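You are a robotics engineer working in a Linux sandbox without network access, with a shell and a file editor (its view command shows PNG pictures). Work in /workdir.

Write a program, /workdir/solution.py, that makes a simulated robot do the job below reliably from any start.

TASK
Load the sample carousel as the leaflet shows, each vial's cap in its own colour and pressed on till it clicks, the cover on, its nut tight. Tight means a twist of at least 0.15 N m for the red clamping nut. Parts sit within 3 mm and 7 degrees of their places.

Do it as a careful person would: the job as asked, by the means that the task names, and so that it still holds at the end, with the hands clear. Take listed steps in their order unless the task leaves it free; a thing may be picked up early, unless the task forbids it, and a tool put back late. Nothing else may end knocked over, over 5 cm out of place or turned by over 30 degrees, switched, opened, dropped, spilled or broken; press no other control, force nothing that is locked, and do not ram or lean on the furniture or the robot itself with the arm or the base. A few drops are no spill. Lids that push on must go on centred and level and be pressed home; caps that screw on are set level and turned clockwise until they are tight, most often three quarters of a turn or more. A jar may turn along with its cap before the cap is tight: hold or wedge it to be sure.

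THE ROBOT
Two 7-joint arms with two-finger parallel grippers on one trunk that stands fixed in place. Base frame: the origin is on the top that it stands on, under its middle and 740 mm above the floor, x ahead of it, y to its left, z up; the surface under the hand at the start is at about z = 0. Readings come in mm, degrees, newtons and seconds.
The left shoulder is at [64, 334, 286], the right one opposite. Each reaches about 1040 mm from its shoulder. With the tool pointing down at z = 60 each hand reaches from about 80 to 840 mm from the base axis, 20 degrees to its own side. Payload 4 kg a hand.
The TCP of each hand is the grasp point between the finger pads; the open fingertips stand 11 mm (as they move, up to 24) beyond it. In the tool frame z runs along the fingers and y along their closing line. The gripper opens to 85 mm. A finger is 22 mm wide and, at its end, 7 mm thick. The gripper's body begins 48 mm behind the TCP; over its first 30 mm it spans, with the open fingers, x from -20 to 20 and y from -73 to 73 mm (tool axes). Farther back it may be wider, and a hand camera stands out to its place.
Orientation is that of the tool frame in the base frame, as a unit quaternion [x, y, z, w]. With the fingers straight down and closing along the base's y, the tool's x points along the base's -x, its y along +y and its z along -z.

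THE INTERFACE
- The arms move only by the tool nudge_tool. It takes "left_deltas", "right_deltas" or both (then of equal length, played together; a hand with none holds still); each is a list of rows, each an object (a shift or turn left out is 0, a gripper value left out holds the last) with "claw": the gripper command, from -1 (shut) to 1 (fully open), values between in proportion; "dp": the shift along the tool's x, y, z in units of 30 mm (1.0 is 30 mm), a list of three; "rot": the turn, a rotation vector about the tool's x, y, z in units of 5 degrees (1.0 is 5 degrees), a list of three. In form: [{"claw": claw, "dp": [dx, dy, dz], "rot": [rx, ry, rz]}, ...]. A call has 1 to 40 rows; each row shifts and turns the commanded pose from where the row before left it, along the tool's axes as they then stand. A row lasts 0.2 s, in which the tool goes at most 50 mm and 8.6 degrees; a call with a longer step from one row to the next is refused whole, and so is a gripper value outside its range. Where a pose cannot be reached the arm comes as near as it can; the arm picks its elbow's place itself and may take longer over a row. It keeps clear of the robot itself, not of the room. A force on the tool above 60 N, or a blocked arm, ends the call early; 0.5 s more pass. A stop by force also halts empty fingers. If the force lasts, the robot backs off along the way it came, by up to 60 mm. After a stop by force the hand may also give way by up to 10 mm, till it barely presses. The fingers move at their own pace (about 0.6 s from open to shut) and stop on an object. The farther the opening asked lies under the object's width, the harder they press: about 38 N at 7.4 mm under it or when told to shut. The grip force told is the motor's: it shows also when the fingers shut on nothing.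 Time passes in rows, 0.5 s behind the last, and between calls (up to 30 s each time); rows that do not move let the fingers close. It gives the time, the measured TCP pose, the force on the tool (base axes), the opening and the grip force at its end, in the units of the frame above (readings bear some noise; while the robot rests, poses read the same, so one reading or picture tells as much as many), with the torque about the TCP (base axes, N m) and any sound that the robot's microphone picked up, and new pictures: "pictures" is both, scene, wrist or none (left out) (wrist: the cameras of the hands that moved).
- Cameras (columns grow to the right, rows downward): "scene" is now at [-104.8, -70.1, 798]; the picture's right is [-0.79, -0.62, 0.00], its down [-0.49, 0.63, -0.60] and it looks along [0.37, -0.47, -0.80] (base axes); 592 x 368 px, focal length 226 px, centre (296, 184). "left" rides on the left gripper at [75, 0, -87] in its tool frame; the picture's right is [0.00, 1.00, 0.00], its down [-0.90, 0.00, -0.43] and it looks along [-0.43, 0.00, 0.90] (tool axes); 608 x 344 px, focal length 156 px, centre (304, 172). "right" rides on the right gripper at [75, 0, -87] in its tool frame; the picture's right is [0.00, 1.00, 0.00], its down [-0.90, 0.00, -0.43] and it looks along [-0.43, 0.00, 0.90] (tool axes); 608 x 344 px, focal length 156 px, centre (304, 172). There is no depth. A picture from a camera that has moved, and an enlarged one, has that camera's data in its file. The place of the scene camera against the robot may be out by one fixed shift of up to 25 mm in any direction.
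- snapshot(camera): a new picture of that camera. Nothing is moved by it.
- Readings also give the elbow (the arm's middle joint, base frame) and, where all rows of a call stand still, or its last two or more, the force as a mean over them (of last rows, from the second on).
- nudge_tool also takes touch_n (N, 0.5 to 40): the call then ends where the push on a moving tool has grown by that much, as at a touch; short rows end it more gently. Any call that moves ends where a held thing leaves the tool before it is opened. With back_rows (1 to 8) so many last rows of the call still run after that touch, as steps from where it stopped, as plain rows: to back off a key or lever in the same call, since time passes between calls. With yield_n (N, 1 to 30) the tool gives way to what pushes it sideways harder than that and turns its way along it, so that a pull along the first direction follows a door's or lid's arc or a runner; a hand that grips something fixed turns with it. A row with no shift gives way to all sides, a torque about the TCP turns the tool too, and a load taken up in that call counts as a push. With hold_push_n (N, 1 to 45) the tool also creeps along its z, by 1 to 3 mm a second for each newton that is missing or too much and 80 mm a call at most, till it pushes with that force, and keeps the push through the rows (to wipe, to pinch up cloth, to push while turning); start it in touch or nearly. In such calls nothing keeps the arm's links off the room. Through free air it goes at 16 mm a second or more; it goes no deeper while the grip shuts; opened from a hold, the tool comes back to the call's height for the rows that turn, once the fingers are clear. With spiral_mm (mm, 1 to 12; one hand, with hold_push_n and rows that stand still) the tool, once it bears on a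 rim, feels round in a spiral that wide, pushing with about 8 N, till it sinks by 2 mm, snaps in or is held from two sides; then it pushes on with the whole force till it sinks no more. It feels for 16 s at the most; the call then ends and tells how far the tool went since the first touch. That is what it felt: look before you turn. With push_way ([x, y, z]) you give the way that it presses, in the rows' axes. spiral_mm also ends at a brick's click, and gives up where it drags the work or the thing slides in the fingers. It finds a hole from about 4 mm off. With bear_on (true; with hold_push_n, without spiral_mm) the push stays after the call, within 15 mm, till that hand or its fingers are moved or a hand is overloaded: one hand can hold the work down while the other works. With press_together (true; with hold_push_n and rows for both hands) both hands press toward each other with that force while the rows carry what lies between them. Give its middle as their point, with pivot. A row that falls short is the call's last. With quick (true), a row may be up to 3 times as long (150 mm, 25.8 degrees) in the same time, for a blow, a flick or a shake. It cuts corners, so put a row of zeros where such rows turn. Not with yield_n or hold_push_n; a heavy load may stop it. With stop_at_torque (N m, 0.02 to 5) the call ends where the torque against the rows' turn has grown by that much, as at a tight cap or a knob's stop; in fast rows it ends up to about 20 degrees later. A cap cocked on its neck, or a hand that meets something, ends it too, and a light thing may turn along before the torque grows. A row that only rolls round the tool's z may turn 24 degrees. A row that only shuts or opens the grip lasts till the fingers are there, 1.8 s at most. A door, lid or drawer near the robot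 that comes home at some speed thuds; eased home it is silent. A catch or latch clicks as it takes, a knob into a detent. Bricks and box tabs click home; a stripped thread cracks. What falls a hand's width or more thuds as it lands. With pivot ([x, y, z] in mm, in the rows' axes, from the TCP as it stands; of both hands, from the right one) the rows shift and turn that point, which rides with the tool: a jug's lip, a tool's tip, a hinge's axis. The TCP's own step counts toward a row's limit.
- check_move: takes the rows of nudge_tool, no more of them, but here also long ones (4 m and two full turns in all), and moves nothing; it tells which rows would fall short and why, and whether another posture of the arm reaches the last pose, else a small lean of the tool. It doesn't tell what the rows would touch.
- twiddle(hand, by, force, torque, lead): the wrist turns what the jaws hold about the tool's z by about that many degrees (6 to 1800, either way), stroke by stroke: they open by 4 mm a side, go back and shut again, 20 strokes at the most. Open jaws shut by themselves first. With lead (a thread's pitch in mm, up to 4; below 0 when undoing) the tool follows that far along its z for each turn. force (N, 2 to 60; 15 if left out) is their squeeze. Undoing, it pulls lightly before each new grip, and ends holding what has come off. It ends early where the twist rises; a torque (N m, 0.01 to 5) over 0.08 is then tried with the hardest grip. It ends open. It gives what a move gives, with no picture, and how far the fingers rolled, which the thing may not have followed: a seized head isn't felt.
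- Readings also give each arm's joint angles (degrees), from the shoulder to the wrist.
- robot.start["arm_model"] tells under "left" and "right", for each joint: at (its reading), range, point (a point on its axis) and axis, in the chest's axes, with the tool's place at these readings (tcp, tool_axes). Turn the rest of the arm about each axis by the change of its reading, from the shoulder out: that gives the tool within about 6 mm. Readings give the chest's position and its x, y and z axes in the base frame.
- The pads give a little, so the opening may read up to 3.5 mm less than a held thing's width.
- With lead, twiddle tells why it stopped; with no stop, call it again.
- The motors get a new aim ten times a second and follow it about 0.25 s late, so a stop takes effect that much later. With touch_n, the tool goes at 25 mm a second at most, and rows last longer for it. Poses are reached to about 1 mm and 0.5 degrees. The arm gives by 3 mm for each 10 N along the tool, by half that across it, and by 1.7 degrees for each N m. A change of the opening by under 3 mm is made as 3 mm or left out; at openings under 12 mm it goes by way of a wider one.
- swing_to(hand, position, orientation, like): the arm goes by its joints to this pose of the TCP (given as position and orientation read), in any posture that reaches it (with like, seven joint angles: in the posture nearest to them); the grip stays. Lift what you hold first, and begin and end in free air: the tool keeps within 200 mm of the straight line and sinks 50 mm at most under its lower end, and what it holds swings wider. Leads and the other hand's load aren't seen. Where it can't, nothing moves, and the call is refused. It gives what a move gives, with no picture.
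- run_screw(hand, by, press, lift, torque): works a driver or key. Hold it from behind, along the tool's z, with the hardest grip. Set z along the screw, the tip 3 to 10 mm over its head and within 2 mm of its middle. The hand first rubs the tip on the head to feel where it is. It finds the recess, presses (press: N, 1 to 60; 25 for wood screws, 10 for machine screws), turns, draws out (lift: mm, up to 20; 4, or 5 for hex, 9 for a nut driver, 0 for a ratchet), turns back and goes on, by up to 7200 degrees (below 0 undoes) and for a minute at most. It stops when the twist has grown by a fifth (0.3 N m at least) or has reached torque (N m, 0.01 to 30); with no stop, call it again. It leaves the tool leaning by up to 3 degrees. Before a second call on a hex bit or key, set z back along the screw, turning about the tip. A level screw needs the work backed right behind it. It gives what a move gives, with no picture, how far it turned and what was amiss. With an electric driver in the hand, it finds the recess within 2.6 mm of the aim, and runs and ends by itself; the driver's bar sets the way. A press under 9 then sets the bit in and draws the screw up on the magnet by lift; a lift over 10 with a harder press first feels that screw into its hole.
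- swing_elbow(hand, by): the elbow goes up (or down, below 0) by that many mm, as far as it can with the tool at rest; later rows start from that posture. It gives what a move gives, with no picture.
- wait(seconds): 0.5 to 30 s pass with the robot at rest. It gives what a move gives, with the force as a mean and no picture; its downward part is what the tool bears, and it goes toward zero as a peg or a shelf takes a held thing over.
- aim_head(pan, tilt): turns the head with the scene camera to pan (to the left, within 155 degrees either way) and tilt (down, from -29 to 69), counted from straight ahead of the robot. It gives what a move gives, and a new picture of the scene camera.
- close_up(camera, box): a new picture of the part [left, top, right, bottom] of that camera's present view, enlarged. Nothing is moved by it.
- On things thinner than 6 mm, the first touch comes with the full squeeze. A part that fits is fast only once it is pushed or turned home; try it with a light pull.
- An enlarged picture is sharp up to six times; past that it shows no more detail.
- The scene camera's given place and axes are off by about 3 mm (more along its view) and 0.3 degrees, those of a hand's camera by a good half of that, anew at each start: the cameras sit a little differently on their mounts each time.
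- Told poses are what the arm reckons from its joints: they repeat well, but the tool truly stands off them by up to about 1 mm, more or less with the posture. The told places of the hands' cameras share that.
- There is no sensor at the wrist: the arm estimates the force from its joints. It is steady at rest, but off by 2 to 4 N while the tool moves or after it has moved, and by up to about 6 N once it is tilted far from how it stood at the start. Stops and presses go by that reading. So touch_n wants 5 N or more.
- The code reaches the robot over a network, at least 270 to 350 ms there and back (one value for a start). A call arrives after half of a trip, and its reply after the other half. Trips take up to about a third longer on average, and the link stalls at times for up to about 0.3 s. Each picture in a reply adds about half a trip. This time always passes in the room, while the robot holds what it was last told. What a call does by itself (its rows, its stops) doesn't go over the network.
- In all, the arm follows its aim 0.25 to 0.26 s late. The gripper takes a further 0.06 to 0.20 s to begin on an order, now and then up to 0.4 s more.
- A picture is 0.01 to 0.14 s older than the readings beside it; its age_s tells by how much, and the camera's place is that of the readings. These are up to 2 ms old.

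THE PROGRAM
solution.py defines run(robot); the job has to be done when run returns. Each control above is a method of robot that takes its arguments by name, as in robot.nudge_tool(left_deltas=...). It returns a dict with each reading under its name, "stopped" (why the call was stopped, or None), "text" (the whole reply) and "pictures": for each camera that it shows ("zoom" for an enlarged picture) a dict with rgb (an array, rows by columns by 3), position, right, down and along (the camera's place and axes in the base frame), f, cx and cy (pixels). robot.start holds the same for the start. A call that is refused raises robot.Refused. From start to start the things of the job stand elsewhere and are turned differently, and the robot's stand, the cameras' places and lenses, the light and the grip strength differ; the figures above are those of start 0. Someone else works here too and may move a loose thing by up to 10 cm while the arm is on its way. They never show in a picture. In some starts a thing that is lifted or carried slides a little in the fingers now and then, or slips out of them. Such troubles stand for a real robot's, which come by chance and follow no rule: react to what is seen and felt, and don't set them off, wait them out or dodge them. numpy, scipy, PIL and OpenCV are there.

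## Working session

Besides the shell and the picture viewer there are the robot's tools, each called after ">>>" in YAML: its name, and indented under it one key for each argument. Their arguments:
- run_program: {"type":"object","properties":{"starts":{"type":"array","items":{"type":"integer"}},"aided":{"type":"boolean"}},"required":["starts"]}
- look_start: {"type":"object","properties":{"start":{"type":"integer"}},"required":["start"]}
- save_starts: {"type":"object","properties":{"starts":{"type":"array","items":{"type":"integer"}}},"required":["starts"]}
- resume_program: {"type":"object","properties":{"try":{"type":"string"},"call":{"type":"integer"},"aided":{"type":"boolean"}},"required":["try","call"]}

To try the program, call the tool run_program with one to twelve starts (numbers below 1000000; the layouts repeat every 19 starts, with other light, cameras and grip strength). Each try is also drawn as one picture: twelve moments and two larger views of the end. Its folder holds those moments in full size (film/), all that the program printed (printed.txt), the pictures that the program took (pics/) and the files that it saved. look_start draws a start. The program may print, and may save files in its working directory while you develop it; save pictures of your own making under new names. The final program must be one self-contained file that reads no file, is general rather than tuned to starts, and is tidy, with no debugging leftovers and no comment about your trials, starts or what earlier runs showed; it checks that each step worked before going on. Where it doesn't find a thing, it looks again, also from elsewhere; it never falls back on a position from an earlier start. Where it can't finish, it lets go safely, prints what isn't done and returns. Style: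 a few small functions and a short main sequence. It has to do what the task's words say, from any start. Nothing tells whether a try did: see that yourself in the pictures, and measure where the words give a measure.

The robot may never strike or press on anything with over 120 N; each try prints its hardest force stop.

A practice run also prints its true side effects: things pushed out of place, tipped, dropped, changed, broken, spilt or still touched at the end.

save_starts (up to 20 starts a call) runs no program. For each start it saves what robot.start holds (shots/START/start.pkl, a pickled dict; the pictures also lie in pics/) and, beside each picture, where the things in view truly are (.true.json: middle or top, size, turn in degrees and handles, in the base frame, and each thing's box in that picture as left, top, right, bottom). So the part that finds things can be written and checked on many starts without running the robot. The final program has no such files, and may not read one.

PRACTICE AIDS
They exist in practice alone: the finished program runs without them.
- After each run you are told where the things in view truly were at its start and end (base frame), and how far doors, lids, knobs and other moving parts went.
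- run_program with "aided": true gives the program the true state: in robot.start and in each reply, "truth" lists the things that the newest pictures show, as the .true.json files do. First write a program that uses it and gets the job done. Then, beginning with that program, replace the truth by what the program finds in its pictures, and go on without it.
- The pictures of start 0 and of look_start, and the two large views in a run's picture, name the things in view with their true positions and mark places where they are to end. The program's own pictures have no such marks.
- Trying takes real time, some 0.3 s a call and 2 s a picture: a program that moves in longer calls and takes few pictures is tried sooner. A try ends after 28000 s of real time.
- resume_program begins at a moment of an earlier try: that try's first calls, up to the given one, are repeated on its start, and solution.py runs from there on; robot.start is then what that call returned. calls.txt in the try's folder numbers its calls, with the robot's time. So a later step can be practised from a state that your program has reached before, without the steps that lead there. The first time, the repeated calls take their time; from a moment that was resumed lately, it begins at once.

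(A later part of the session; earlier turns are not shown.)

>>> run_program:
  starts: [104,105,106,107,108,109,111,112,113,114,115,116]

```text
start 104: the program ran to its end; ended at 1215 s after 719 calls; force stops 0; side effects: none; picture: runs/034_start104/film.png
truly, at the start (base frame, mm): sample carousel middle [518.0, -600.0, 50.0], turned 66.0 degrees; white vial middle [377.0, -419.0, 30.0], turned -45.0 degrees; blue vial middle [378.0, -356.0, 30.0], turned -45.0 degrees; blue vial middle [408.0, -450.0, 30.0], turned -45.0 degrees; orange vial middle [346.0, -388.0, 30.0], turned -45.0 degrees; green vial middle [380.0, -548.0, 30.0], turned -82.0 degrees; orange vial middle [254.0, -392.0, 24.0], turned 166.0 degrees; orange vial middle [441.0, -418.0, 30.0], turned -45.0 degrees; carousel cover middle [679.0, -751.0, 23.0], turned 134.0 degrees; white snap cap middle [343.0, -296.0, 6.0], turned -36.0 degrees; blue snap cap middle [255.0, -455.0, 11.0], turned 2.0 degrees; blue snap cap middle [343.0, -453.0, 12.0], turned 135.0 degrees; orange snap cap middle [343.0, -515.0, 12.0], turned 135.0 degrees; green snap cap middle [304.0, -530.0, 6.0], turned 46.0 degrees; orange snap cap middle [312.0, -422.0, 12.0], turned 135.0 degrees; orange snap cap middle [286.0, -354.0, 6.0], turned 68.0 degrees
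truly, at the end (base frame, mm): sample carousel middle [519.0, -600.0, 50.0], turned 66.0 degrees; white vial middle [561.0, -618.0, 31.0], turned 145.0 degrees; blue vial middle [562.0, -578.0, 31.0], turned -172.0 degrees; blue vial middle [534.0, -550.0, 31.0], turned -128.0 degrees; orange vial middle [465.0, -617.0, 31.0], turned 16.0 degrees; green vial middle [466.0, -577.0, 31.0], turned -46.0 degrees; orange vial middle [494.0, -549.0, 31.0], turned 145.0 degrees; orange vial middle [493.0, -645.0, 31.0], turned 68.0 degrees; carousel cover middle [513.0, -598.0, 69.0], turned 134.0 degrees; white snap cap middle [561.0, -618.0, 51.0], turned 135.0 degrees; blue snap cap middle [534.0, -550.0, 51.0], turned 1.0 degrees; blue snap cap middle [562.0, -578.0, 51.0], turned 132.0 degrees; orange snap cap middle [494.0, -549.0, 51.0], turned 42.0 degrees; green snap cap middle [466.0, -577.0, 51.0], turned 102.0 degrees; orange snap cap middle [493.0, -645.0, 51.0], turned 180.0 degrees; orange snap cap middle [465.0, -617.0, 51.0], turned 110.0 degrees
Trouble: the green cap is not where it was.

start 105: the program ran to its end; ended at 1070 s after 607 calls; force stops 0; side effects: none; picture: runs/034_start105/film.png
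truly, at the start (base frame, mm): sample carousel middle [489.0, -503.0, 50.0], turned -114.0 degrees; white vial middle [282.0, -215.0, 24.0], turned 90.0 degrees; blue vial middle [299.0, -302.0, 30.0], turned -44.0 degrees; blue vial middle [330.0, -396.0, 30.0], turned -44.0 degrees; orange vial middle [267.0, -335.0, 30.0], turned -44.0 degrees; green vial middle [394.0, -394.0, 30.0], turned -44.0 degrees; orange vial middle [331.0, -332.0, 30.0], turned -44.0 degrees; orange vial middle [362.0, -363.0, 30.0], turned -44.0 degrees; carousel cover middle [627.0, -668.0, 23.0], turned 141.0 degrees; white snap cap middle [297.0, -430.0, 12.0], turned 136.0 degrees; blue snap cap middle [203.0, -400.0, 12.0], turned 136.0 degrees; blue snap cap middle [190.0, -346.0, 6.0], turned 47.0 degrees; orange snap cap middle [307.0, -525.0, 9.0], turned 158.0 degrees; green snap cap middle [163.0, -377.0, 6.0], turned 45.0 degrees; orange snap cap middle [246.0, -250.0, 6.0], turned 46.0 degrees; orange snap cap middle [328.0, -461.0, 12.0], turned 136.0 degrees
truly, at the end (base frame, mm): sample carousel middle [490.0, -503.0, 50.0], turned -113.0 degrees; blue vial middle [476.0, -553.0, 31.0], turned 52.0 degrees; blue vial middle [448.0, -525.0, 31.0], turned 8.0 degrees; green vial middle [544.0, -526.0, 31.0], turned 164.0 degrees; orange vial middle [544.0, -486.0, 31.0], turned -164.0 degrees; orange vial middle [515.0, -554.0, 31.0], turned -61.0 degrees; carousel cover middle [495.0, -505.0, 69.0], turned 147.0 degrees; white snap cap middle [447.0, -485.0, 51.0], turned 98.0 degrees; blue snap cap middle [448.0, -525.0, 51.0], turned -163.0 degrees; blue snap cap middle [476.0, -553.0, 51.0], turned 162.0 degrees; orange snap cap middle [516.0, -457.0, 51.0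], turned 132.0 degrees; green snap cap middle [544.0, -526.0, 51.0], turned 115.0 degrees; orange snap cap middle [544.0, -486.0, 51.0], turned -104.0 degrees; orange snap cap middle [515.0, -554.0, 51.0], turned 86.0 degrees; red clamping nut middle [496.0, -505.0, 96.0], turned 114.0 degrees; pump leaflet middle [422.0, 210.0, 133.0], turned -45.0 degrees

start 106: the program ran to its end; ended at 1145 s after 638 calls; force stops 0; side effects: none; picture: runs/034_start106/film.png
truly, at the start (base frame, mm): sample carousel middle [465.0, -665.0, 50.0], turned -125.0 degrees; white vial middle [377.0, -419.0, 30.0], turned -45.0 degrees; blue vial middle [425.0, -317.0, 11.0], turned 138.0 degrees; blue vial middle [408.0, -450.0, 30.0], turned -45.0 degrees; orange vial middle [345.0, -309.0, 24.0], turned 117.0 degrees; green vial middle [472.0, -449.0, 30.0], turned -45.0 degrees; orange vial middle [307.0, -333.0, 24.0], turned 126.0 degrees; orange vial middle [441.0, -418.0, 30.0], turned -45.0 degrees; carousel cover middle [663.0, -762.0, 23.0], turned 143.0 degrees; white snap cap middle [374.0, -484.0, 12.0], turned 135.0 degrees; blue snap cap middle [281.0, -453.0, 12.0], turned 135.0 degrees; blue snap cap middle [343.0, -453.0, 12.0], turned 135.0 degrees; orange snap cap middle [357.0, -552.0, 12.0], turned -132.0 degrees; green snap cap middle [302.0, -511.0, 11.0], turned 95.0 degrees; orange snap cap middle [291.0, -404.0, 11.0], turned -84.0 degrees; orange snap cap middle [405.0, -516.0, 12.0], turned 135.0 degrees
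truly, at the end (base frame, mm): sample carousel middle [465.0, -665.0, 50.0], turned -124.0 degrees; white vial middle [427.0, -639.0, 31.0], turned -68.0 degrees; blue vial middle [440.0, -711.0, 31.0], turned -9.0 degrees; blue vial middle [419.0, -678.0, 31.0], turned -12.0 degrees; orange vial middle [479.0, -720.0, 31.0], turned 77.0 degrees; green vial middle [512.0, -698.0, 31.0], turned 149.0 degrees; orange vial middle [520.0, -659.0, 31.0], turned -11.0 degrees; orange vial middle [499.0, -626.0, 31.0], turned -122.0 degrees; carousel cover middle [469.0, -669.0, 69.0], turned 132.0 degrees; white snap cap middle [427.0, -639.0, 51.0], turned 49.0 degrees; blue snap cap middle [419.0, -678.0, 51.0], turned 127.0 degrees; blue snap cap middle [440.0, -711.0, 51.0], turned 169.0 degrees; orange snap cap middle [479.0, -720.0, 51.0], turned -163.0 degrees; green snap cap middle [512.0, -698.0, 51.0], turned 71.0 degrees; orange snap cap middle [499.0, -626.0, 51.0], turned 180.0 degrees; orange snap cap middle [520.0, -659.0, 51.0], turned -59.0 degrees

start 107: the program ran to its end; ended at 1135 s after 658 calls; force stops 0; side effects: none; picture: runs/034_start107/film.png
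truly, at the start (base frame, mm): sample carousel middle [555.0, -579.0, 50.0], turned -128.0 degrees; white vial middle [377.0, -419.0, 30.0], turned -45.0 degrees; blue vial middle [378.0, -356.0, 30.0], turned -45.0 degrees; blue vial middle [408.0, -450.0, 30.0], turned -45.0 degrees; orange vial middle [274.0, -380.0, 24.0], turned -39.0 degrees; green vial middle [472.0, -449.0, 30.0], turned -45.0 degrees; orange vial middle [409.0, -387.0, 30.0], turned -45.0 degrees; orange vial middle [441.0, -418.0, 30.0], turned -45.0 degrees; carousel cover middle [670.0, -733.0, 23.0], turned 137.0 degrees; white snap cap middle [374.0, -484.0, 12.0], turned 135.0 degrees; blue snap cap middle [281.0, -453.0, 12.0], turned 135.0 degrees; blue snap cap middle [343.0, -453.0, 12.0], turned 135.0 degrees; orange snap cap middle [339.0, -554.0, 10.0], turned -23.0 degrees; green snap cap middle [312.0, -484.0, 12.0], turned 135.0 degrees; orange snap cap middle [345.0, -317.0, 6.0], turned -164.0 degrees; orange snap cap middle [405.0, -515.0, 12.0], turned 135.0 degrees
truly, at the end (base frame, mm): sample carousel middle [556.0, -579.0, 50.0], turned -129.0 degrees; white vial middle [520.0, -550.0, 31.0], turned -80.0 degrees; blue vial middle [528.0, -623.0, 31.0], turned 54.0 degrees; blue vial middle [509.0, -588.0, 31.0], turned -13.0 degrees; green vial middle [601.0, -616.0, 31.0], turned 149.0 degrees; orange vial middle [613.0, -577.0, 31.0], turned -170.0 degrees; orange vial middle [593.0, -542.0, 31.0], turned -127.0 degrees; carousel cover middle [561.0, -583.0, 69.0], turned 142.0 degrees; white snap cap middle [520.0, -550.0, 51.0], turned 61.0 degrees; blue snap cap middle [509.0, -588.0, 51.0], turned 164.0 degrees; blue snap cap middle [528.0, -623.0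, 51.0], turned 161.0 degrees; orange snap cap middle [593.0, -542.0, 51.0], turned -128.0 degrees; green snap cap middle [601.0, -616.0, 51.0], turned -91.0 degrees; orange snap cap middle [613.0, -577.0, 51.0], turned 125.0 degrees; orange snap cap middle [567.0, -634.0, 51.0], turned -136.0 degrees; red clamping nut middle [561.0, -583.0, 96.0], turned -7.0 degrees
Trouble: the orange cap is not rightly between the fingers.

start 108: the program ran to its end; ended at 1190 s after 709 calls; force stops 0; side effects: none; picture: runs/034_start108/film.png
truly, at the start (base frame, mm): sample carousel middle [502.0, -623.0, 50.0], turned -51.0 degrees; white vial middle [377.0, -419.0, 30.0], turned -45.0 degrees; blue vial middle [295.0, -361.0, 24.0], turned 176.0 degrees; blue vial middle [414.0, -502.0, 27.0], turned 97.0 degrees; orange vial middle [346.0, -388.0, 30.0], turned -45.0 degrees; green vial middle [471.0, -449.0, 30.0], turned -45.0 degrees; orange vial middle [412.0, -307.0, 11.0], turned 132.0 degrees; orange vial middle [441.0, -418.0, 30.0], turned -45.0 degrees; carousel cover middle [648.0, -771.0, 23.0], turned 141.0 degrees; white snap cap middle [374.0, -484.0, 12.0], turned 135.0 degrees; blue snap cap middle [244.0, -446.0, 9.0], turned -22.0 degrees; blue snap cap middle [344.0, -331.0, 6.0], turned 45.0 degrees; orange snap cap middle [378.0, -579.0, 10.0], turned 14.0 degrees; green snap cap middle [312.0, -484.0, 12.0], turned 135.0 degrees; orange snap cap middle [312.0, -422.0, 12.0], turned 135.0 degrees; orange snap cap middle [250.0, -391.0, 6.0], turned 125.0 degrees
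truly, at the end (base frame, mm): sample carousel middle [502.0, -623.0, 50.0], turned -50.0 degrees; white vial middle [467.0, -653.0, 31.0], turned 3.0 degrees; blue vial middle [540.0, -659.0, 31.0], turned 21.0 degrees; orange vial middle [559.0, -625.0, 31.0], turned 170.0 degrees; green vial middle [547.0, -587.0, 31.0], turned -130.0 degrees; orange vial middle [474.0, -579.0, 31.0], turned 175.0 degrees; orange vial middle [512.0, -567.0, 31.0], turned -92.0 degrees; carousel cover middle [506.0, -620.0, 69.0], turned 143.0 degrees; white snap cap middle [467.0, -653.0, 51.0], turned 127.0 degrees; blue snap cap middle [502.0, -671.0, 51.0], turned -20.0 degrees; blue snap cap middle [540.0, -659.0, 51.0], turned 91.0 degrees; orange snap cap middle [474.0, -579.0, 51.0], turned 74.0 degrees; green snap cap middle [547.0, -587.0, 51.0], turned -30.0 degrees; orange snap cap middle [512.0, -567.0, 51.0], turned 19.0 degrees; orange snap cap middle [559.0, -625.0, 51.0], turned -24.0 degrees; red clamping nut middle [507.0, -620.0, 96.0], turned 114.0 degrees
Trouble: the fingers met something on their way to the nut.

start 109: the program ran to its end; ended at 987 s after 592 calls; force stops 0; side effects: none; picture: runs/034_start109/film.png
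truly, at the start (base frame, mm): sample carousel middle [526.0, -602.0, 50.0], turned 97.0 degrees; white vial middle [254.0, -390.0, 24.0], turned -97.0 degrees; blue vial middle [299.0, -348.0, 24.0], turned -65.0 degrees; blue vial middle [408.0, -450.0, 30.0], turned -45.0 degrees; orange vial middle [346.0, -388.0, 30.0], turned -45.0 degrees; green vial middle [472.0, -449.0, 30.0], turned -45.0 degrees; orange vial middle [409.0, -387.0, 30.0], turned -45.0 degrees; orange vial middle [441.0, -418.0, 30.0], turned -45.0 degrees; carousel cover middle [702.0, -766.0, 23.0], turned 109.0 degrees; white snap cap middle [374.0, -484.0, 12.0], turned 135.0 degrees; blue snap cap middle [253.0, -449.0, 10.0], turned 33.0 degrees; blue snap cap middle [343.0, -453.0, 12.0], turned 135.0 degrees; orange snap cap middle [294.0, -509.0, 10.0], turned -117.0 degrees; green snap cap middle [366.0, -550.0, 12.0], turned 131.0 degrees; orange snap cap middle [312.0, -422.0, 12.0], turned 135.0 degrees; orange snap cap middle [352.0, -327.0, 6.0], turned -142.0 degrees
truly, at the end (base frame, mm): sample carousel middle [526.0, -602.0, 50.0], turned 97.0 degrees; white vial middle [572.0, -597.0, 31.0], turned 122.0 degrees; blue vial middle [514.0, -551.0, 31.0], turned -98.0 degrees; orange vial middle [488.0, -643.0, 31.0], turned 46.0 degrees; green vial middle [469.0, -609.0, 31.0], turned 7.0 degrees; orange vial middle [480.0, -570.0, 31.0], turned -40.0 degrees; orange vial middle [526.0, -654.0, 31.0], turned 91.0 degrees; carousel cover middle [521.0, -603.0, 69.0], turned 110.0 degrees; white snap cap middle [572.0, -597.0, 51.0], turned 72.0 degrees; blue snap cap middle [514.0, -551.0, 51.0], turned 74.0 degrees; blue snap cap middle [553.0, -562.0, 51.0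], turned 156.0 degrees; orange snap cap middle [488.0, -643.0, 51.0], turned -67.0 degrees; green snap cap middle [469.0, -609.0, 51.0], turned 132.0 degrees; orange snap cap middle [480.0, -570.0, 51.0], turned 79.0 degrees; orange snap cap middle [526.0, -654.0, 51.0], turned 10.0 degrees; red clamping nut middle [520.0, -603.0, 96.0], turned 174.0 degrees

start 111: the program ran to its end; ended at 1039 s after 612 calls; force stops 0; side effects: none; picture: runs/034_start111/film.png
truly, at the start (base frame, mm): sample carousel middle [479.0, -639.0, 50.0], turned 134.0 degrees; white vial middle [378.0, -423.0, 30.0], turned -44.0 degrees; blue vial middle [378.0, -359.0, 30.0], turned -44.0 degrees; blue vial middle [410.0, -453.0, 30.0], turned -44.0 degrees; orange vial middle [247.0, -393.0, 24.0], turned 92.0 degrees; green vial middle [473.0, -450.0, 30.0], turned -44.0 degrees; orange vial middle [410.0, -389.0, 30.0], turned -44.0 degrees; orange vial middle [337.0, -314.0, 24.0], turned 95.0 degrees; carousel cover middle [679.0, -719.0, 23.0], turned 142.0 degrees; white snap cap middle [377.0, -488.0, 12.0], turned 136.0 degrees; blue snap cap middle [283.0, -459.0, 12.0], turned 136.0 degrees; blue snap cap middle [345.0, -457.0, 12.0], turned 136.0 degrees; orange snap cap middle [358.0, -541.0, 12.0], turned 151.0 degrees; green snap cap middle [314.0, -489.0, 12.0], turned 136.0 degrees; orange snap cap middle [313.0, -427.0, 12.0], turned 136.0 degrees; orange snap cap middle [292.0, -366.0, 6.0], turned 68.0 degrees
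truly, at the end (base frame, mm): sample carousel middle [480.0, -640.0, 50.0], turned 135.0 degrees; white vial middle [513.0, -607.0, 31.0], turned -169.0 degrees; blue vial middle [476.0, -592.0, 31.0], turned -100.0 degrees; blue vial middle [439.0, -607.0, 31.0], turned -31.0 degrees; orange vial middle [424.0, -643.0, 31.0], turned 137.0 degrees; green vial middle [439.0, -680.0, 31.0], turned 44.0 degrees; orange vial middle [512.0, -681.0, 31.0], turned 142.0 degrees; orange vial middle [475.0, -696.0, 31.0], turned 48.0 degrees; carousel cover middle [476.0, -644.0, 69.0], turned 137.0 degrees; white snap cap middle [513.0, -607.0, 51.0], turned 110.0 degrees; blue snap cap middle [476.0, -592.0, 51.0], turned 160.0 degrees; blue snap cap middle [439.0, -607.0, 51.0], turned -118.0 degrees; orange snap cap middle [475.0, -696.0, 51.0], turned -52.0 degrees; green snap cap middle [439.0, -680.0, 51.0], turned 159.0 degrees; orange snap cap middle [512.0, -681.0, 51.0], turned -99.0 degrees; orange snap cap middle [424.0, -643.0, 51.0], turned 104.0 degrees

start 112: the program ran to its end; ended at 1077 s after 606 calls; force stops 0; side effects: none; picture: runs/034_start112/film.png
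truly, at the start (base frame, mm): sample carousel middle [534.0, -592.0, 50.0], turned -35.0 degrees; white vial middle [323.0, -339.0, 24.0], turned -126.0 degrees; blue vial middle [296.0, -373.0, 24.0], turned -39.0 degrees; blue vial middle [407.0, -460.0, 30.0], turned -46.0 degrees; orange vial middle [346.0, -397.0, 30.0], turned -46.0 degrees; green vial middle [471.0, -459.0, 30.0], turned -46.0 degrees; orange vial middle [409.0, -397.0, 30.0], turned -46.0 degrees; orange vial middle [347.0, -297.0, 24.0], turned -164.0 degrees; carousel cover middle [656.0, -737.0, 23.0], turned 136.0 degrees; white snap cap middle [373.0, -494.0, 12.0], turned 134.0 degrees; blue snap cap middle [258.0, -476.0, 11.0], turned 93.0 degrees; blue snap cap middle [342.0, -462.0, 12.0], turned 134.0 degrees; orange snap cap middle [363.0, -587.0, 10.0], turned -11.0 degrees; green snap cap middle [311.0, -493.0, 12.0], turned 134.0 degrees; orange snap cap middle [251.0, -394.0, 6.0], turned -127.0 degrees; orange snap cap middle [404.0, -525.0, 12.0], turned 134.0 degrees
truly, at the end (base frame, mm): sample carousel middle [534.0, -592.0, 50.0], turned -34.0 degrees; white vial middle [509.0, -631.0, 31.0], turned -86.0 degrees; blue vial middle [581.0, -616.0, 31.0], turned 161.0 degrees; orange vial middle [527.0, -536.0, 31.0], turned -84.0 degrees; green vial middle [567.0, -544.0, 31.0], turned -122.0 degrees; orange vial middle [494.0, -558.0, 31.0], turned -33.0 degrees; orange vial middle [589.0, -577.0, 31.0], turned 60.0 degrees; carousel cover middle [537.0, -587.0, 69.0], turned 138.0 degrees; white snap cap middle [509.0, -631.0, 51.0], turned 160.0 degrees; blue snap cap middle [581.0, -616.0, 51.0], turned 77.0 degrees; blue snap cap middle [547.0, -639.0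, 51.0], turned 73.0 degrees; orange snap cap middle [494.0, -558.0, 51.0], turned 99.0 degrees; green snap cap middle [567.0, -544.0, 51.0], turned -11.0 degrees; orange snap cap middle [589.0, -577.0, 51.0], turned 119.0 degrees; orange snap cap middle [527.0, -536.0, 51.0], turned 52.0 degrees; red clamping nut middle [537.0, -587.0, 96.0], turned 121.0 degrees

start 113: the program ran to its end; ended at 1074 s after 608 calls; force stops 0; side effects: none; picture: runs/034_start113/film.png
truly, at the start (base frame, mm): sample carousel middle [471.0, -695.0, 50.0], turned -40.0 degrees; white vial middle [377.0, -490.0, 30.0], turned -45.0 degrees; blue vial middle [378.0, -426.0, 30.0], turned -45.0 degrees; blue vial middle [346.0, -364.0, 24.0], turned 164.0 degrees; orange vial middle [330.0, -541.0, 30.0], turned -9.0 degrees; green vial middle [472.0, -520.0, 30.0], turned -45.0 degrees; orange vial middle [409.0, -458.0, 30.0], turned -45.0 degrees; orange vial middle [441.0, -489.0, 30.0], turned -45.0 degrees; carousel cover middle [630.0, -826.0, 23.0], turned 115.0 degrees; white snap cap middle [280.0, -428.0, 6.0], turned 93.0 degrees; blue snap cap middle [281.0, -524.0, 12.0], turned 135.0 degrees; blue snap cap middle [247.0, -481.0, 6.0], turned -162.0 degrees; orange snap cap middle [303.0, -586.0, 10.0], turned 113.0 degrees; green snap cap middle [423.0, -419.0, 6.0], turned 43.0 degrees; orange snap cap middle [312.0, -493.0, 12.0], turned 135.0 degrees; orange snap cap middle [405.0, -586.0, 12.0], turned 135.0 degrees
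truly, at the end (base frame, mm): sample carousel middle [472.0, -696.0, 50.0], turned -40.0 degrees; white vial middle [442.0, -731.0, 31.0], turned 4.0 degrees; blue vial middle [515.0, -725.0, 31.0], turned 147.0 degrees; blue vial middle [480.0, -743.0, 31.0], turned 123.0 degrees; orange vial middle [527.0, -687.0, 31.0], turned -123.0 degrees; green vial middle [509.0, -651.0, 31.0], turned -115.0 degrees; orange vial middle [471.0, -639.0, 31.0], turned -82.0 degrees; orange vial middle [436.0, -657.0, 31.0], turned -29.0 degrees; carousel cover middle [475.0, -691.0, 69.0], turned 118.0 degrees; white snap cap middle [442.0, -731.0, 51.0], turned 154.0 degrees; blue snap cap middle [515.0, -725.0, 51.0], turned 64.0 degrees; blue snap cap middle [480.0, -743.0, 51.0], turned -134.0 degrees; orange snap cap middle [436.0, -657.0, 51.0], turned -121.0 degrees; green snap cap middle [509.0, -651.0, 51.0], turned 57.0 degrees; orange snap cap middle [527.0, -687.0, 51.0], turned -60.0 degrees; orange snap cap middle [471.0, -639.0, 51.0], turned 24.0 degrees

start 114: the program ran to its end; ended at 1257 s after 703 calls; force stops 0; side effects: none; picture: runs/034_start114/film.png
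truly, at the start (base frame, mm): sample carousel middle [504.0, -626.0, 50.0], turned 150.0 degrees; white vial middle [377.0, -419.0, 30.0], turned -45.0 degrees; blue vial middle [351.0, -285.0, 24.0], turned 137.0 degrees; blue vial middle [408.0, -450.0, 30.0], turned -45.0 degrees; orange vial middle [346.0, -388.0, 30.0], turned -45.0 degrees; green vial middle [472.0, -449.0, 30.0], turned -45.0 degrees; orange vial middle [249.0, -393.0, 24.0], turned 33.0 degrees; orange vial middle [441.0, -418.0, 30.0], turned -45.0 degrees; carousel cover middle [700.0, -765.0, 23.0], turned 123.0 degrees; white snap cap middle [374.0, -484.0, 12.0], turned 135.0 degrees; blue snap cap middle [259.0, -481.0, 6.0], turned -140.0 degrees; blue snap cap middle [327.0, -346.0, 6.0], turned -160.0 degrees; orange snap cap middle [312.0, -540.0, 6.0], turned 5.0 degrees; green snap cap middle [372.0, -553.0, 12.0], turned 90.0 degrees; orange snap cap middle [300.0, -443.0, 12.0], turned -23.0 degrees; orange snap cap middle [405.0, -515.0, 12.0], turned 135.0 degrees
truly, at the end (base frame, mm): sample carousel middle [505.0, -628.0, 50.0], turned 144.0 degrees; white vial middle [533.0, -591.0, 31.0], turned -156.0 degrees; blue vial middle [494.0, -581.0, 31.0], turned 67.0 degrees; blue vial middle [460.0, -602.0, 31.0], turned -62.0 degrees; orange vial middle [510.0, -685.0, 31.0], turned -72.0 degrees; green vial middle [471.0, -675.0, 31.0], turned 51.0 degrees; orange vial middle [450.0, -641.0, 31.0], turned 84.0 degrees; orange vial middle [544.0, -664.0, 31.0], turned 145.0 degrees; carousel cover middle [502.0, -633.0, 69.0], turned 111.0 degrees; white snap cap middle [533.0, -591.0, 51.0], turned -1.0 degrees; blue snap cap middle [460.0, -602.0, 51.0], turned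 151.0 degrees; blue snap cap middle [494.0, -581.0, 51.0], turned 156.0 degrees; orange snap cap middle [510.0, -685.0, 51.0], turned 121.0 degrees; green snap cap middle [471.0, -675.0, 51.0], turned 123.0 degrees; orange snap cap middle [450.0, -641.0, 51.0], turned -17.0 degrees; orange snap cap middle [544.0, -664.0, 51.0], turned -88.0 degrees
Trouble: the blue cap is not rightly between the fingers.

start 115: the program ran to its end; ended at 1071 s after 640 calls; force stops 0; side effects: none; picture: runs/034_start115/film.png
truly, at the start (base frame, mm): sample carousel middle [533.0, -562.0, 50.0], turned 131.0 degrees; white vial middle [377.0, -419.0, 30.0], turned -45.0 degrees; blue vial middle [292.0, -364.0, 24.0], turned 25.0 degrees; blue vial middle [366.0, -537.0, 30.0], turned -48.0 degrees; orange vial middle [346.0, -388.0, 30.0], turned -45.0 degrees; green vial middle [472.0, -449.0, 30.0], turned -45.0 degrees; orange vial middle [327.0, -314.0, 24.0], turned 19.0 degrees; orange vial middle [441.0, -418.0, 30.0], turned -45.0 degrees; carousel cover middle [678.0, -774.0, 23.0], turned 134.0 degrees; white snap cap middle [261.0, -413.0, 6.0], turned 38.0 degrees; blue snap cap middle [281.0, -453.0, 12.0], turned 135.0 degrees; blue snap cap middle [343.0, -453.0, 12.0], turned 135.0 degrees; orange snap cap middle [267.0, -494.0, 6.0], turned 132.0 degrees; green snap cap middle [312.0, -484.0, 12.0], turned 135.0 degrees; orange snap cap middle [312.0, -422.0, 12.0], turned 135.0 degrees; orange snap cap middle [401.0, -492.0, 12.0], turned 26.0 degrees
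truly, at the end (base frame, mm): sample carousel middle [536.0, -562.0, 50.0], turned 127.0 degrees; white vial middle [573.0, -534.0, 31.0], turned -168.0 degrees; blue vial middle [538.0, -514.0, 31.0], turned -33.0 degrees; blue vial middle [500.0, -524.0, 31.0], turned -39.0 degrees; orange vial middle [524.0, -618.0, 31.0], turned 80.0 degrees; green vial middle [490.0, -597.0, 31.0], turned 42.0 degrees; orange vial middle [479.0, -558.0, 31.0], turned 39.0 degrees; orange vial middle [563.0, -607.0, 31.0], turned 147.0 degrees; carousel cover middle [531.0, -565.0, 69.0], turned 137.0 degrees; white snap cap middle [573.0, -534.0, 51.0], turned -58.0 degrees; blue snap cap middle [538.0, -514.0, 51.0], turned 149.0 degrees; blue snap cap middle [500.0, -524.0, 51.0], turned -130.0 degrees; orange snap cap middle [524.0, -618.0, 51.0], turned -73.0 degrees; green snap cap middle [490.0, -597.0, 51.0], turned -87.0 degrees; orange snap cap middle [479.0, -558.0, 51.0], turned 104.0 degrees; orange snap cap middle [563.0, -607.0, 51.0], turned 104.0 degrees

start 116: the program ran to its end; ended at 1032 s after 613 calls; force stops 0; side effects: none; picture: runs/034_start116/film.png
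truly, at the start (base frame, mm): sample carousel middle [542.0, -581.0, 50.0], turned 66.0 degrees; white vial middle [377.0, -419.0, 30.0], turned -45.0 degrees; blue vial middle [378.0, -356.0, 30.0], turned -45.0 degrees; blue vial middle [408.0, -450.0, 30.0], turned -45.0 degrees; orange vial middle [255.0, -383.0, 24.0], turned 169.0 degrees; green vial middle [472.0, -449.0, 30.0], turned -45.0 degrees; orange vial middle [409.0, -387.0, 30.0], turned -45.0 degrees; orange vial middle [441.0, -418.0, 30.0], turned -45.0 degrees; carousel cover middle [663.0, -774.0, 23.0], turned 153.0 degrees; white snap cap middle [374.0, -484.0, 12.0], turned 135.0 degrees; blue snap cap middle [281.0, -453.0, 12.0], turned 135.0 degrees; blue snap cap middle [345.0, -299.0, 6.0], turned -41.0 degrees; orange snap cap middle [372.0, -552.0, 12.0], turned -67.0 degrees; green snap cap middle [312.0, -484.0, 12.0], turned 135.0 degrees; orange snap cap middle [306.0, -401.0, 12.0], turned -60.0 degrees; orange snap cap middle [342.0, -453.0, 12.0], turned 45.0 degrees
truly, at the end (base frame, mm): sample carousel middle [542.0, -582.0, 50.0], turned 66.0 degrees; white vial middle [584.0, -600.0, 31.0], turned -143.0 degrees; blue vial middle [557.0, -531.0, 31.0], turned -128.0 degrees; blue vial middle [585.0, -560.0, 31.0], turned -177.0 degrees; orange vial middle [517.0, -531.0, 31.0], turned 146.0 degrees; green vial middle [489.0, -559.0, 31.0], turned -20.0 degrees; orange vial middle [488.0, -599.0, 31.0], turned 11.0 degrees; orange vial middle [516.0, -628.0, 31.0], turned 63.0 degrees; carousel cover middle [537.0, -579.0, 69.0], turned 152.0 degrees; white snap cap middle [584.0, -600.0, 51.0], turned 4.0 degrees; blue snap cap middle [557.0, -531.0, 51.0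], turned 121.0 degrees; blue snap cap middle [585.0, -560.0, 51.0], turned -174.0 degrees; orange snap cap middle [517.0, -531.0, 51.0], turned -9.0 degrees; green snap cap middle [489.0, -559.0, 51.0], turned 90.0 degrees; orange snap cap middle [516.0, -628.0, 51.0], turned -37.0 degrees; orange snap cap middle [488.0, -599.0, 51.0], turned 47.0 degrees
```

```bash
cd /workdir; python dev/st.py 034 4; for s in 104 107 108 114; do echo "-- $s"; grep -B4 -A7 "TROUBLE" runs/034_start$s/log.txt | cut -c1-170; done
```

```text
034_start104 ['1215s', 'c719'] grip ['42'] retries {'c1': 9, 'c2': 4} elbow 300.10 setdown 0 again 0 min hover 0.00 hand 0.69 place 0.50 track 0.80 feel ['0.01', '0.04', '0.01', '0.03', '0.01', '0.01', '0.02', '0.04', '0.03', '0.40']
      643s c417 TROUBLE the green cap is not where it was
      914s c577    arm  497.10 reach None None
      917s c579    arm  490.10 reach None None
034_start105 ['1070s', 'c607'] grip ['37'] retries {'c5': 2} elbow 630.80 setdown 0 again 0 min hover 0.45 hand 0.75 place 0.48 track 0.76 feel ['0.01', '-0.01', '0.02', '-0.03', '0.02', '-0.01', '0.01', '0.00', '0.22', '0.54']
034_start106 ['1145s', 'c638'] grip ['26'] retries {} elbow 596.00 setdown 3 again 0 min hover 0.53 hand 0.54 place 0.38 track 0.76 feel ['0.02', '0.01', '0.00', '0.02', '0.00', '0.02', '0.01', '0.00', '0.01', '0.01', '0.42']
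034_start107 ['1135s', 'c658'] grip ['25'] retries {'c1': 3, 'c5': 2} elbow 483.00 setdown 0 again 2 min hover 0.45 hand 0.72 place 0.46 track 0.81 feel ['0.02', '0.03', '0.01', '0.02', '0.02', '-0.05', '0.02', '0.02', '0.01', '0.26']
      643s c403 TROUBLE the orange cap is not rightly between the fingers
034_start108 ['1190s', 'c709'] grip ['25'] retries {'v3': 2, 'c4': 2, 'c5': 2} elbow 324.90 setdown 4 again 0 min hover 0.55 hand 0.77 place 0.55 track 0.86 feel ['0.00', '0.01', '0.02', '0.00', '0.03', '0.02', '-0.01', '0.01', '0.00', '0.22', '0.21']
      821s c524    arm  325.00  None stopped in row 2 (right hand): the force on the tool changed by as much as was asked; the commanded pose now 
      840s c532 TROUBLE the fingers met something on their way to the nut
034_start109 ['987s', 'c592'] grip ['32'] retries {} elbow 427.00 setdown 0 again 0 min hover 0.48 hand 0.75 place 0.61 track 0.79 feel ['0.02', '0.01', '0.02', '0.03', '0.03', '-0.01', '0.01', '0.00', '0.00', '0.03', '0.40']
      673s c439    arm  427.00 reach None None
034_start111 ['1039s', 'c612'] grip ['32'] retries {'c2': 2, 'c4': 4} elbow 608.10 setdown 0 again 0 min hover 0.44 hand 0.71 place 0.52 track 0.82 feel ['0.00', '0.02', '0.03', '0.02', '0.07', '0.02', '0.00', '0.03', '0.25', '0.27']
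034_start112 ['1076s', 'c606'] grip ['30'] retries {'c3': 2} elbow 574.10 setdown 0 again 0 min hover 0.49 hand 0.74 place 0.57 track 0.72 feel ['0.02', '0.03', '0.03', '0.03', '0.02', '0.02', '0.01', '0.03', '0.00', '0.19', '0.22']
034_start113 ['1074s', 'c608'] grip ['33'] retries {'c4': 2, 'c6': 2} elbow 592.90 setdown 0 again 0 min hover 0.50 hand 0.63 place 0.67 track 0.78 feel ['0.00', '0.00', '0.03', '0.01', '0.01', '0.01', '-0.01', '-0.02', '0.18', '0.37']
034_start114 ['1257s', 'c703'] grip ['34'] retries {'c0': 2, 'c3': 4, 'c4': 2} elbow 600.10 setdown 0 again 0 min hover 0.42 hand 0.67 place 0.61 track 0.81 feel ['0.02', '0.03', '0.01', '0.03', '0.01', '0.00', '0.02', '0.01', '0.17', '0.25', '0.36']
      468s c265 TROUBLE the blue cap is not rightly between the fingers
034_start115 ['1071s', 'c640'] grip ['27'] retries {'c3': 2, 'c5': 2} elbow 603.10 setdown 0 again 0 min hover 0.49 hand 0.73 place 0.60 track 0.79 feel ['0.01', '0.04', '0.00', '-0.01', '0.03', '0.01', '-0.03', '0.00', '0.03', '0.03', '0.02', '0.00', '0.23', '0.21']
034_start116 ['1032s', 'c613'] grip ['21'] retries {'c0': 3, 'c3': 2, 'c5': 2} elbow 600.00 setdown 0 again 0 min hover 0.45 hand 0.70 place 0.65 track 0.80 feel ['0.00', '0.01', '0.02', '0.00', '0.00', '0.03', '-0.02', '0.00', '0.19', '0.26']
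-- 104
635s c412 in place orange cap 0.93 (0.3 0.1 0.7) 0.56
635s c412 ===== cap_vial 4
635s c412 choose 0.81 4 (314.2 -38.5 -258.5 0.0 -0.0 -0.0 225.0) 0
643s c417 hover green cap (304.0 -530.4 6.0) 0.00 0.00 (-0.0 0.5 -0.0)
643s c417 TROUBLE the green cap is not where it was
643s c417 ===== cap_vial 4
687s c440 search cap (512.0 -597.9) 0.98 (378.0 -449.6) 0.76
702s c446 examine (304.0 -530.4 0.0) [[green cap (209.0 -515.6 6.0) 0.00 0.99]]
719s c452 examine (378.3 -381.7 -0.0) [[orange cap (285.5 -354.5 6.0) 0.00 0.98] [orange cap (311.4 -422.1 12.0) 0.00 0.97]]
719s c452 choose 1.05 5 (237.7 -50.1 -258.6 4.2 4.2 0.0 135.0) 0
728s c456 hover green cap (209.0 -515.6 6.0) 0.00 1.00 (0.1 -0.1 -0.0)
733s c458 gripped 24.40 41.50 (0.0 0.4 0.1)
-- 107
626s c396 ===== cap_vial 6
626s c396 choose 2.01 5 (358.4 -37.9 -253.1 14.0 -14.8 -0.0 208.5) 0
637s c401 hover orange cap (340.2 -553.1 8.8) 20.33 1.00 (-0.4 -0.7 0.0)
643s c403 gripped 0.00 18.40 (-0.2 0.3 -0.3)
643s c403 TROUBLE the orange cap is not rightly between the fingers
643s c403 ===== cap_vial 6
687s c426 search cap (560.7 -581.6) 0.54 (379.2 -448.5) 0.75
702s c432 examine (340.2 -553.1 0.0) [[orange cap (316.6 -630.3 6.0) 0.00 0.99]]
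702s c432 choose 0.81 5 (392.5 -48.8 -258.5 0.0 -0.0 -0.0 135.0) 0
708s c436 hover orange cap (316.6 -630.3 6.0) 0.00 0.98 (-0.2 -0.1 0.0)
714s c438 gripped 25.20 25.10 (-0.7 -0.4 -0.4)
715s c440 in hand orange cap 0.90 (-0.2 0.0 21.3) (-0.5 0.0 0.2) -1.24
-- 108
825s c524 set down 0 6.99 True (0.2 -0.0 -1.0)
825s c525    arm (-82.2 85.4 -60.8 43.0 17.9 74.9 97.3) elbow 324.90  None None
828s c526 choose 0.00 5 (649.9 -45.7 -260.3 0.0 -0.0 -0.0 135.0) 0
836s c531 hover nut (512.1 -799.9 8.0) 0.00 0.90 (-1.3 0.6 0.0)
840s c532 TROUBLE the fingers met something on their way to the nut
840s c532 ===== fit_nut
879s c555 search nut (507.5 -618.5) 0.48 (379.0 -448.9) 0.76
892s c561 inspect nut (512.2 -800.1 6.0) 0.00 0.97
892s c561 choose 0.00 5 (650.1 -45.7 -254.3 0.0 -0.0 -0.0 135.0) 0
898s c565 hover nut (512.2 -800.1 14.0) 0.00 0.82 (0.5 -0.9 -0.0)
903s c567 gripped 31.60 25.70 (-0.2 0.4 0.2)
904s c569 in hand nut 0.85 (-0.9 -0.0 20.3) (-1.4 -0.0 2.4) -0.26
-- 114
454s c258 ===== cap_vial 1
454s c258 choose 1.19 5 (264.2 -1.3 -258.5 0.0 -0.0 -0.0 135.0) 0
462s c263 hover blue cap (327.4 -346.3 6.0) 0.00 0.94 (-0.4 -0.3 0.0)
468s c265 gripped 0.00 27.60 (-0.0 0.6 -0.4)
468s c265 TROUBLE the blue cap is not rightly between the fingers
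468s c265 ===== cap_vial 1
512s c288 search cap (503.2 -630.8) 0.53 (378.5 -450.2) 0.75
528s c294 examine (327.4 -346.3 0.0) [[blue cap (348.6 -277.1 6.0) 0.00 0.99]]
543s c300 examine (378.4 -382.4 -0.0) [[orange cap (300.1 -442.9 12.0) 0.00 0.98]]
557s c306 examine (446.4 -450.1 -0.0) [[orange cap (405.4 -516.0 12.0) 0.00 0.95]]
570s c312 examine (378.6 -518.1 0.0) [[orange cap (312.1 -539.8 6.0) 0.00 0.97] [green cap (372.1 -553.5 12.0) 0.00 0.97] [orange cap (405.5 -515.9 12.0) 0.00 0.95]]
593s c318 examine (310.6 -450.3 0.0) [[orange cap (300.4 -442.9 12.0) 0.00 0.99] [orange cap (312.1 -539.8 6.0) 0.00 0.98] [blue cap (258.9 -480.9 6.0) 0.00 0.92]]
```

```bash
cd /workdir && ls && wc -l src/*.py && cat src/g_job.py
```

```text
__pycache__
dev
pics
runs
shots
solution.py
src
start0
  217 src/a_base.py
  262 src/b_see.py
  161 src/c_find.py
   87 src/d_room.py
  217 src/e_look.py
  237 src/f_handle.py
  225 src/g_job.py
 1406 total


# ---------------------------------------------------------------- the steps of the job

# By how much a thing's aim is shifted, try after try, as long as it meets a rim.
NUDGES = np.vstack([np.zeros((2, 3)), 0.9 * toward(np.arange(5) * 144), 1.6 * toward(np.arange(7) * 154)])


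def put_on(work, kind, colour, seat, entry, deep_enough, measure):
    """Fetches a thing and lowers it onto its seat; measure tells from near by where that is.

    The thing's underside meets the hole or the pin at the height of entry, and is in once it is deep enough.
    The aim allows for the hand's drift away from the shoulder as it sinks.
    """
    arm, yaw = work.arm, None
    for nudge in NUDGES:
        yaw = fetch(work, kind, colour, seat) if yaw is None else yaw
        planned = holding(work.held, apply(work.carousel.pose, seat), yaw)
        arm.move(raised(planned, entry + 10 - seat[2]), step=20, touch_n=6)
        look_in_hand(work)
        drift = 0.45 * toward(split(planned)[1])
        tool = holding(work.held, measure(work, seat) + nudge - drift, yaw)
        NUDGE(tool)  #dev
        if distance(tool, planned) > 5:
            yaw = None
            continue
        arm.approach(tool, entry + 5.5 - seat[2], entry + 3 - seat[2])
        NOTE("  above", arm.pose[:2, 3] - tool[:2, 3])  #dev
        arm.rise(tool[2, 3] - arm.aim[2, 3] - 6, step=3, touch_n=6)
        NOTE("lower", kind.name, bool(arm.reply["stopped"]), arm.pose[:3, 3] - tool[:3, 3], work.held.moved(arm.pose).lowest, arm.heard)  #dev
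        if not arm.reply["stopped"]:
            work.doubt = work.carousel
            raise Trouble(f"the {work.held.name} has met nothing at its place")
        if kind is CAP:
            look_in_hand(work)
        if work.lost_hold():
            raise Trouble(f"the {work.held.name} has slipped out of the fingers")
        thing = work.held.moved(arm.pose)
        if thing.lowest < deep_enough and tilt(thing.pose[:3, 2]) < 6:
            return
        arm.rise(8)
    raise Trouble(f"the {work.held.name} does not go into its place")


def by_carousel(work, seat):
    """Where a point of the carousel is, by a new look."""
    if not work.track_carousel():
        work.doubt = work.doubt or work.carousel
        raise Trouble("the carousel is not where it was")
    return apply(work.carousel.pose, seat)


def by_vial(work, seat):
    """Where a cap's seat is, by a new look at the vial under it."""
    below = min(work.loaded, key=lambda thing: np.linalg.norm(thing.middle - seat))
    vial = seen_in_place(work, SUNK_VIAL, below.colour, below.pose[:3, 3], (0.7, 0.7, 0.01, 0.01, 0.01, 0.01))
    return vial.pose[:3, 3] + seat - below.pose[:3, 3] if vial.score > 0.4 else by_carousel(work, seat)


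def seen_in_place(work, kind, colour, seat, slack):
    """The thing as a new look shows it at its seat."""
    expected = Thing(kind, colour, pose(apply(work.carousel.pose, seat)))
    view = work.clear_view(np.vstack([ring(expected.middle + z * UP, kind.radius + 15) for z in (-20, 20)]))
    seen = fit(expected, [view], slack, 3)
    NOTE("in place", seen.name, seen.score, (np.linalg.inv(work.carousel.pose) @ seen.pose)[:3, 3] - seat, tilt(seen.pose[:3, 2]))  #dev
    SHOW(view, seen, expected, "place")  #dev
    return seen


def accept(work, kind, colour, seat):
    work.loaded.append(Thing(kind, colour, pose(seat)))
    work.doubt = None


def load_vial(work, number):
    seat, colour = CAROUSEL.holes[number] + CAROUSEL.floor * UP, COLOURS[number]
    put_on(work, VIAL, colour, seat, CAROUSEL.top, 16, by_carousel)
    work.doubt = release(work)
    by_carousel(work, seat)
    vial = seen_in_place(work, SUNK_VIAL, colour, seat, SEATED)
    if vial.score < 0.4 or distance(vial.pose, work.carousel.pose @ pose(seat)) > 1.5:
        raise Trouble(f"the {colour} vial does not stand in its hole")
    accept(work, VIAL, colour, seat)


def press_cap(work, cap):
    """Presses a cap home with the shut fingertips."""
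    arm = work.arm
    top = upright([*cap.middle[:2], CAROUSEL.capped + CAP.height + fingertip(0)], split(arm.aim)[6])
    arm.move(raised(top, 25))
    arm.grip(0)
    arm.approach(top, 10, 7)
    arm.rise(-10, step=3, touch_n=6)
    arm.play([{}] * 8, hold_push_n=30)
    NOTE("press again", arm.reply["stopped"], arm.heard, arm.pose[:3, 3] - top[:3, 3], arm.reply["right_force"])  #dev
    arm.rise(42)
    arm.grip(40)


def cap_vial(work, number):
    arm, colour = work.arm, COLOURS[number]
    seat = CAROUSEL.holes[number] + CAROUSEL.capped * UP
    arm.heard = ""
    put_on(work, CAP, colour, seat, CAROUSEL.floor + VIAL.height, 49.5, by_vial)
    if "snap" not in arm.heard:
        arm.rise(-14, step=3)
        NOTE("press", arm.reply["stopped"], arm.heard, work.held.moved(arm.pose).lowest, arm.reply["right_force"])  #dev
        arm.rise(7)
    work.doubt = release(work)
    cap = seen_in_place(work, CAP, colour, seat, (1, 1, 3, 3, 3, 3))
    if "snap" not in arm.heard and cap.score > 0.5 and tilt(cap.pose[:3, 2]) < 6:
        press_cap(work, cap)
        cap = seen_in_place(work, CAP, colour, seat, (1, 1, 3, 3, 3, 3))
    if "snap" not in arm.heard or cap.score < 0.3:
        raise Trouble(f"the {colour} cap has not clicked home")
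    accept(work, CAP, colour, seat)


def fit_cover(work):
    seat = CAROUSEL.covered * UP
    for cover in candidates(work, COVER, None):
        work.inspect(cover)
    put_on(work, COVER, None, seat, 88, 56, by_carousel)
    work.doubt = release(work)
    by_carousel(work, seat)
    if seen_in_place(work, COVER, None, seat, SEATED).score < 0.4:
        raise Trouble("the cover does not sit on the post")
    accept(work, COVER, None, seat)


def start_nut(work):
    seat = (CAROUSEL.tip - 2) * UP
    put_on(work, NUT, "red", seat, CAROUSEL.tip, CAROUSEL.tip + 2, by_carousel)
    work.doubt = release(work)
    if seen_in_place(work, NUT, "red", seat, (1, 1, 3, 3, 3, 3)).score < 0.4:
        raise Trouble("the nut does not sit on the pin")
    accept(work, NUT, "red", seat)


def look_at_nut(work):
    """Goes over the nut with the wrist wound back, and returns the nut as seen from there."""
    middle = work.carousel.pose[:3, 3]
    work.arm.rise(max(0, 147 - work.arm.aim[2, 3]))
    work.travel(upright(middle + 147 * UP, bearing(middle - SHOULDER) + 300))
    by_carousel(work, 0 * UP)
    nut = seen_in_place(work, NUT, "red", CAROUSEL.clamped * UP, (0.7, 0.7, 6, 1, 1, 1))
    if nut.score < 0.5:
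        work.doubt = work.loaded.pop()
        raise Trouble("the nut is not on the pin")
    return nut


def turn_nut(work):
    """Turns the nut by one stroke, pressing it so that the carousel stays put, and returns the twist at its end.

    The torque reading drifts while the arm moves, so the twist is taken as its drop when the fingers open.
    """
    arm = work.arm
    grip = work.carousel.pose[:3, 3] + (CAROUSEL.clamped + 1 + fingertip(31)) * UP
    arm.approach(upright(grip, split(arm.aim)[6]), 6, 2, 0)
    arm.grip(0)
    if abs(arm.opening - 2 * NUT.radius) > 2:
        raise Trouble("the nut is not rightly between the fingers")
    start = split(arm.pose)[6]  #dev
    arm.play([{}] * 3 + [{"rot": [0, 0, 2]}] * 22, hold_push_n=11, stop_at_torque=0.25)
    NOTE("stroke", start - split(arm.pose)[6], bool(arm.reply["stopped"]), arm.pose[:3, 3] - grip)  #dev
    arm.play([{"rot": [0, 0, 1.5]}] * 3, hold_push_n=11)
    wound = arm.reply["right_ft_torque"][2]
    arm.grip(46)
    arm.aim = arm.pose
    NOTE("   feel", [wound, arm.reply["right_ft_torque"][2]], wound - arm.reply["right_ft_torque"][2], arm.pose[2, 3] - grip[2])  #dev
    return wound - arm.reply["right_ft_torque"][2]


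def fit_nut(work):
    if work.loaded[-1].kind is not NUT:
        start_nut(work)
    work.arm.grip(46)
    look_at_nut(work)
    twists = [0]
    while len(twists) < 22:
        twists.append(turn_nut(work))
        tight = twists[-1] > TIGHT_ONCE or min(twists[-2:]) > TIGHT_TWICE
        if look_at_nut(work).lowest < CAROUSEL.clamped + 2 and tight:
            return
    raise Trouble("the nut does not get tight")


def attempt(work, step, *arguments):
    """Does a step and tells whether it worked; where it fails, clears the hand, looks again and tries anew."""
    for again in range(8):
        CHECK(work, step, arguments)  #dev
        try:
            if again:
                let_go(work)
            if work.doubt:
                work.search(work.doubt.kind)
            step(work, *arguments)
            return True
        except (Trouble, work.arm.robot.Refused) as trouble:
            print(f"Trouble: {trouble}.")
            NOTE("TROUBLE", trouble)  #dev
    return False


def run(robot):
    holes = list(enumerate(COLOURS))
    steps = [("finding the parts", Workplace.explore),
             *((f"{colour} vial into hole {i + 1}", load_vial, i) for i, colour in holes),
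             *((f"{colour} cap onto vial {i + 1}", cap_vial, i) for i, colour in holes),
             ("cover onto the post", fit_cover), ("nut on and tight", fit_nut)]
    robot = WRAP(robot)  #dev
    robot.nudge_tool(left_deltas=[{"dp": [0, 1, -0.3]}] * 5)
    work = Workplace(robot)
    START(work, steps)  #dev
    while steps and attempt(work, *steps[0][1:]):
        steps.pop(0)
    if steps:
        print("Not done:", "; ".join(step[0] for step in steps))
        for _ in range(3):
            with suppress(Trouble, robot.Refused):
                let_go(work)
                break
    work.arm.rise(100, step=30)
    END(work)  #dev
```

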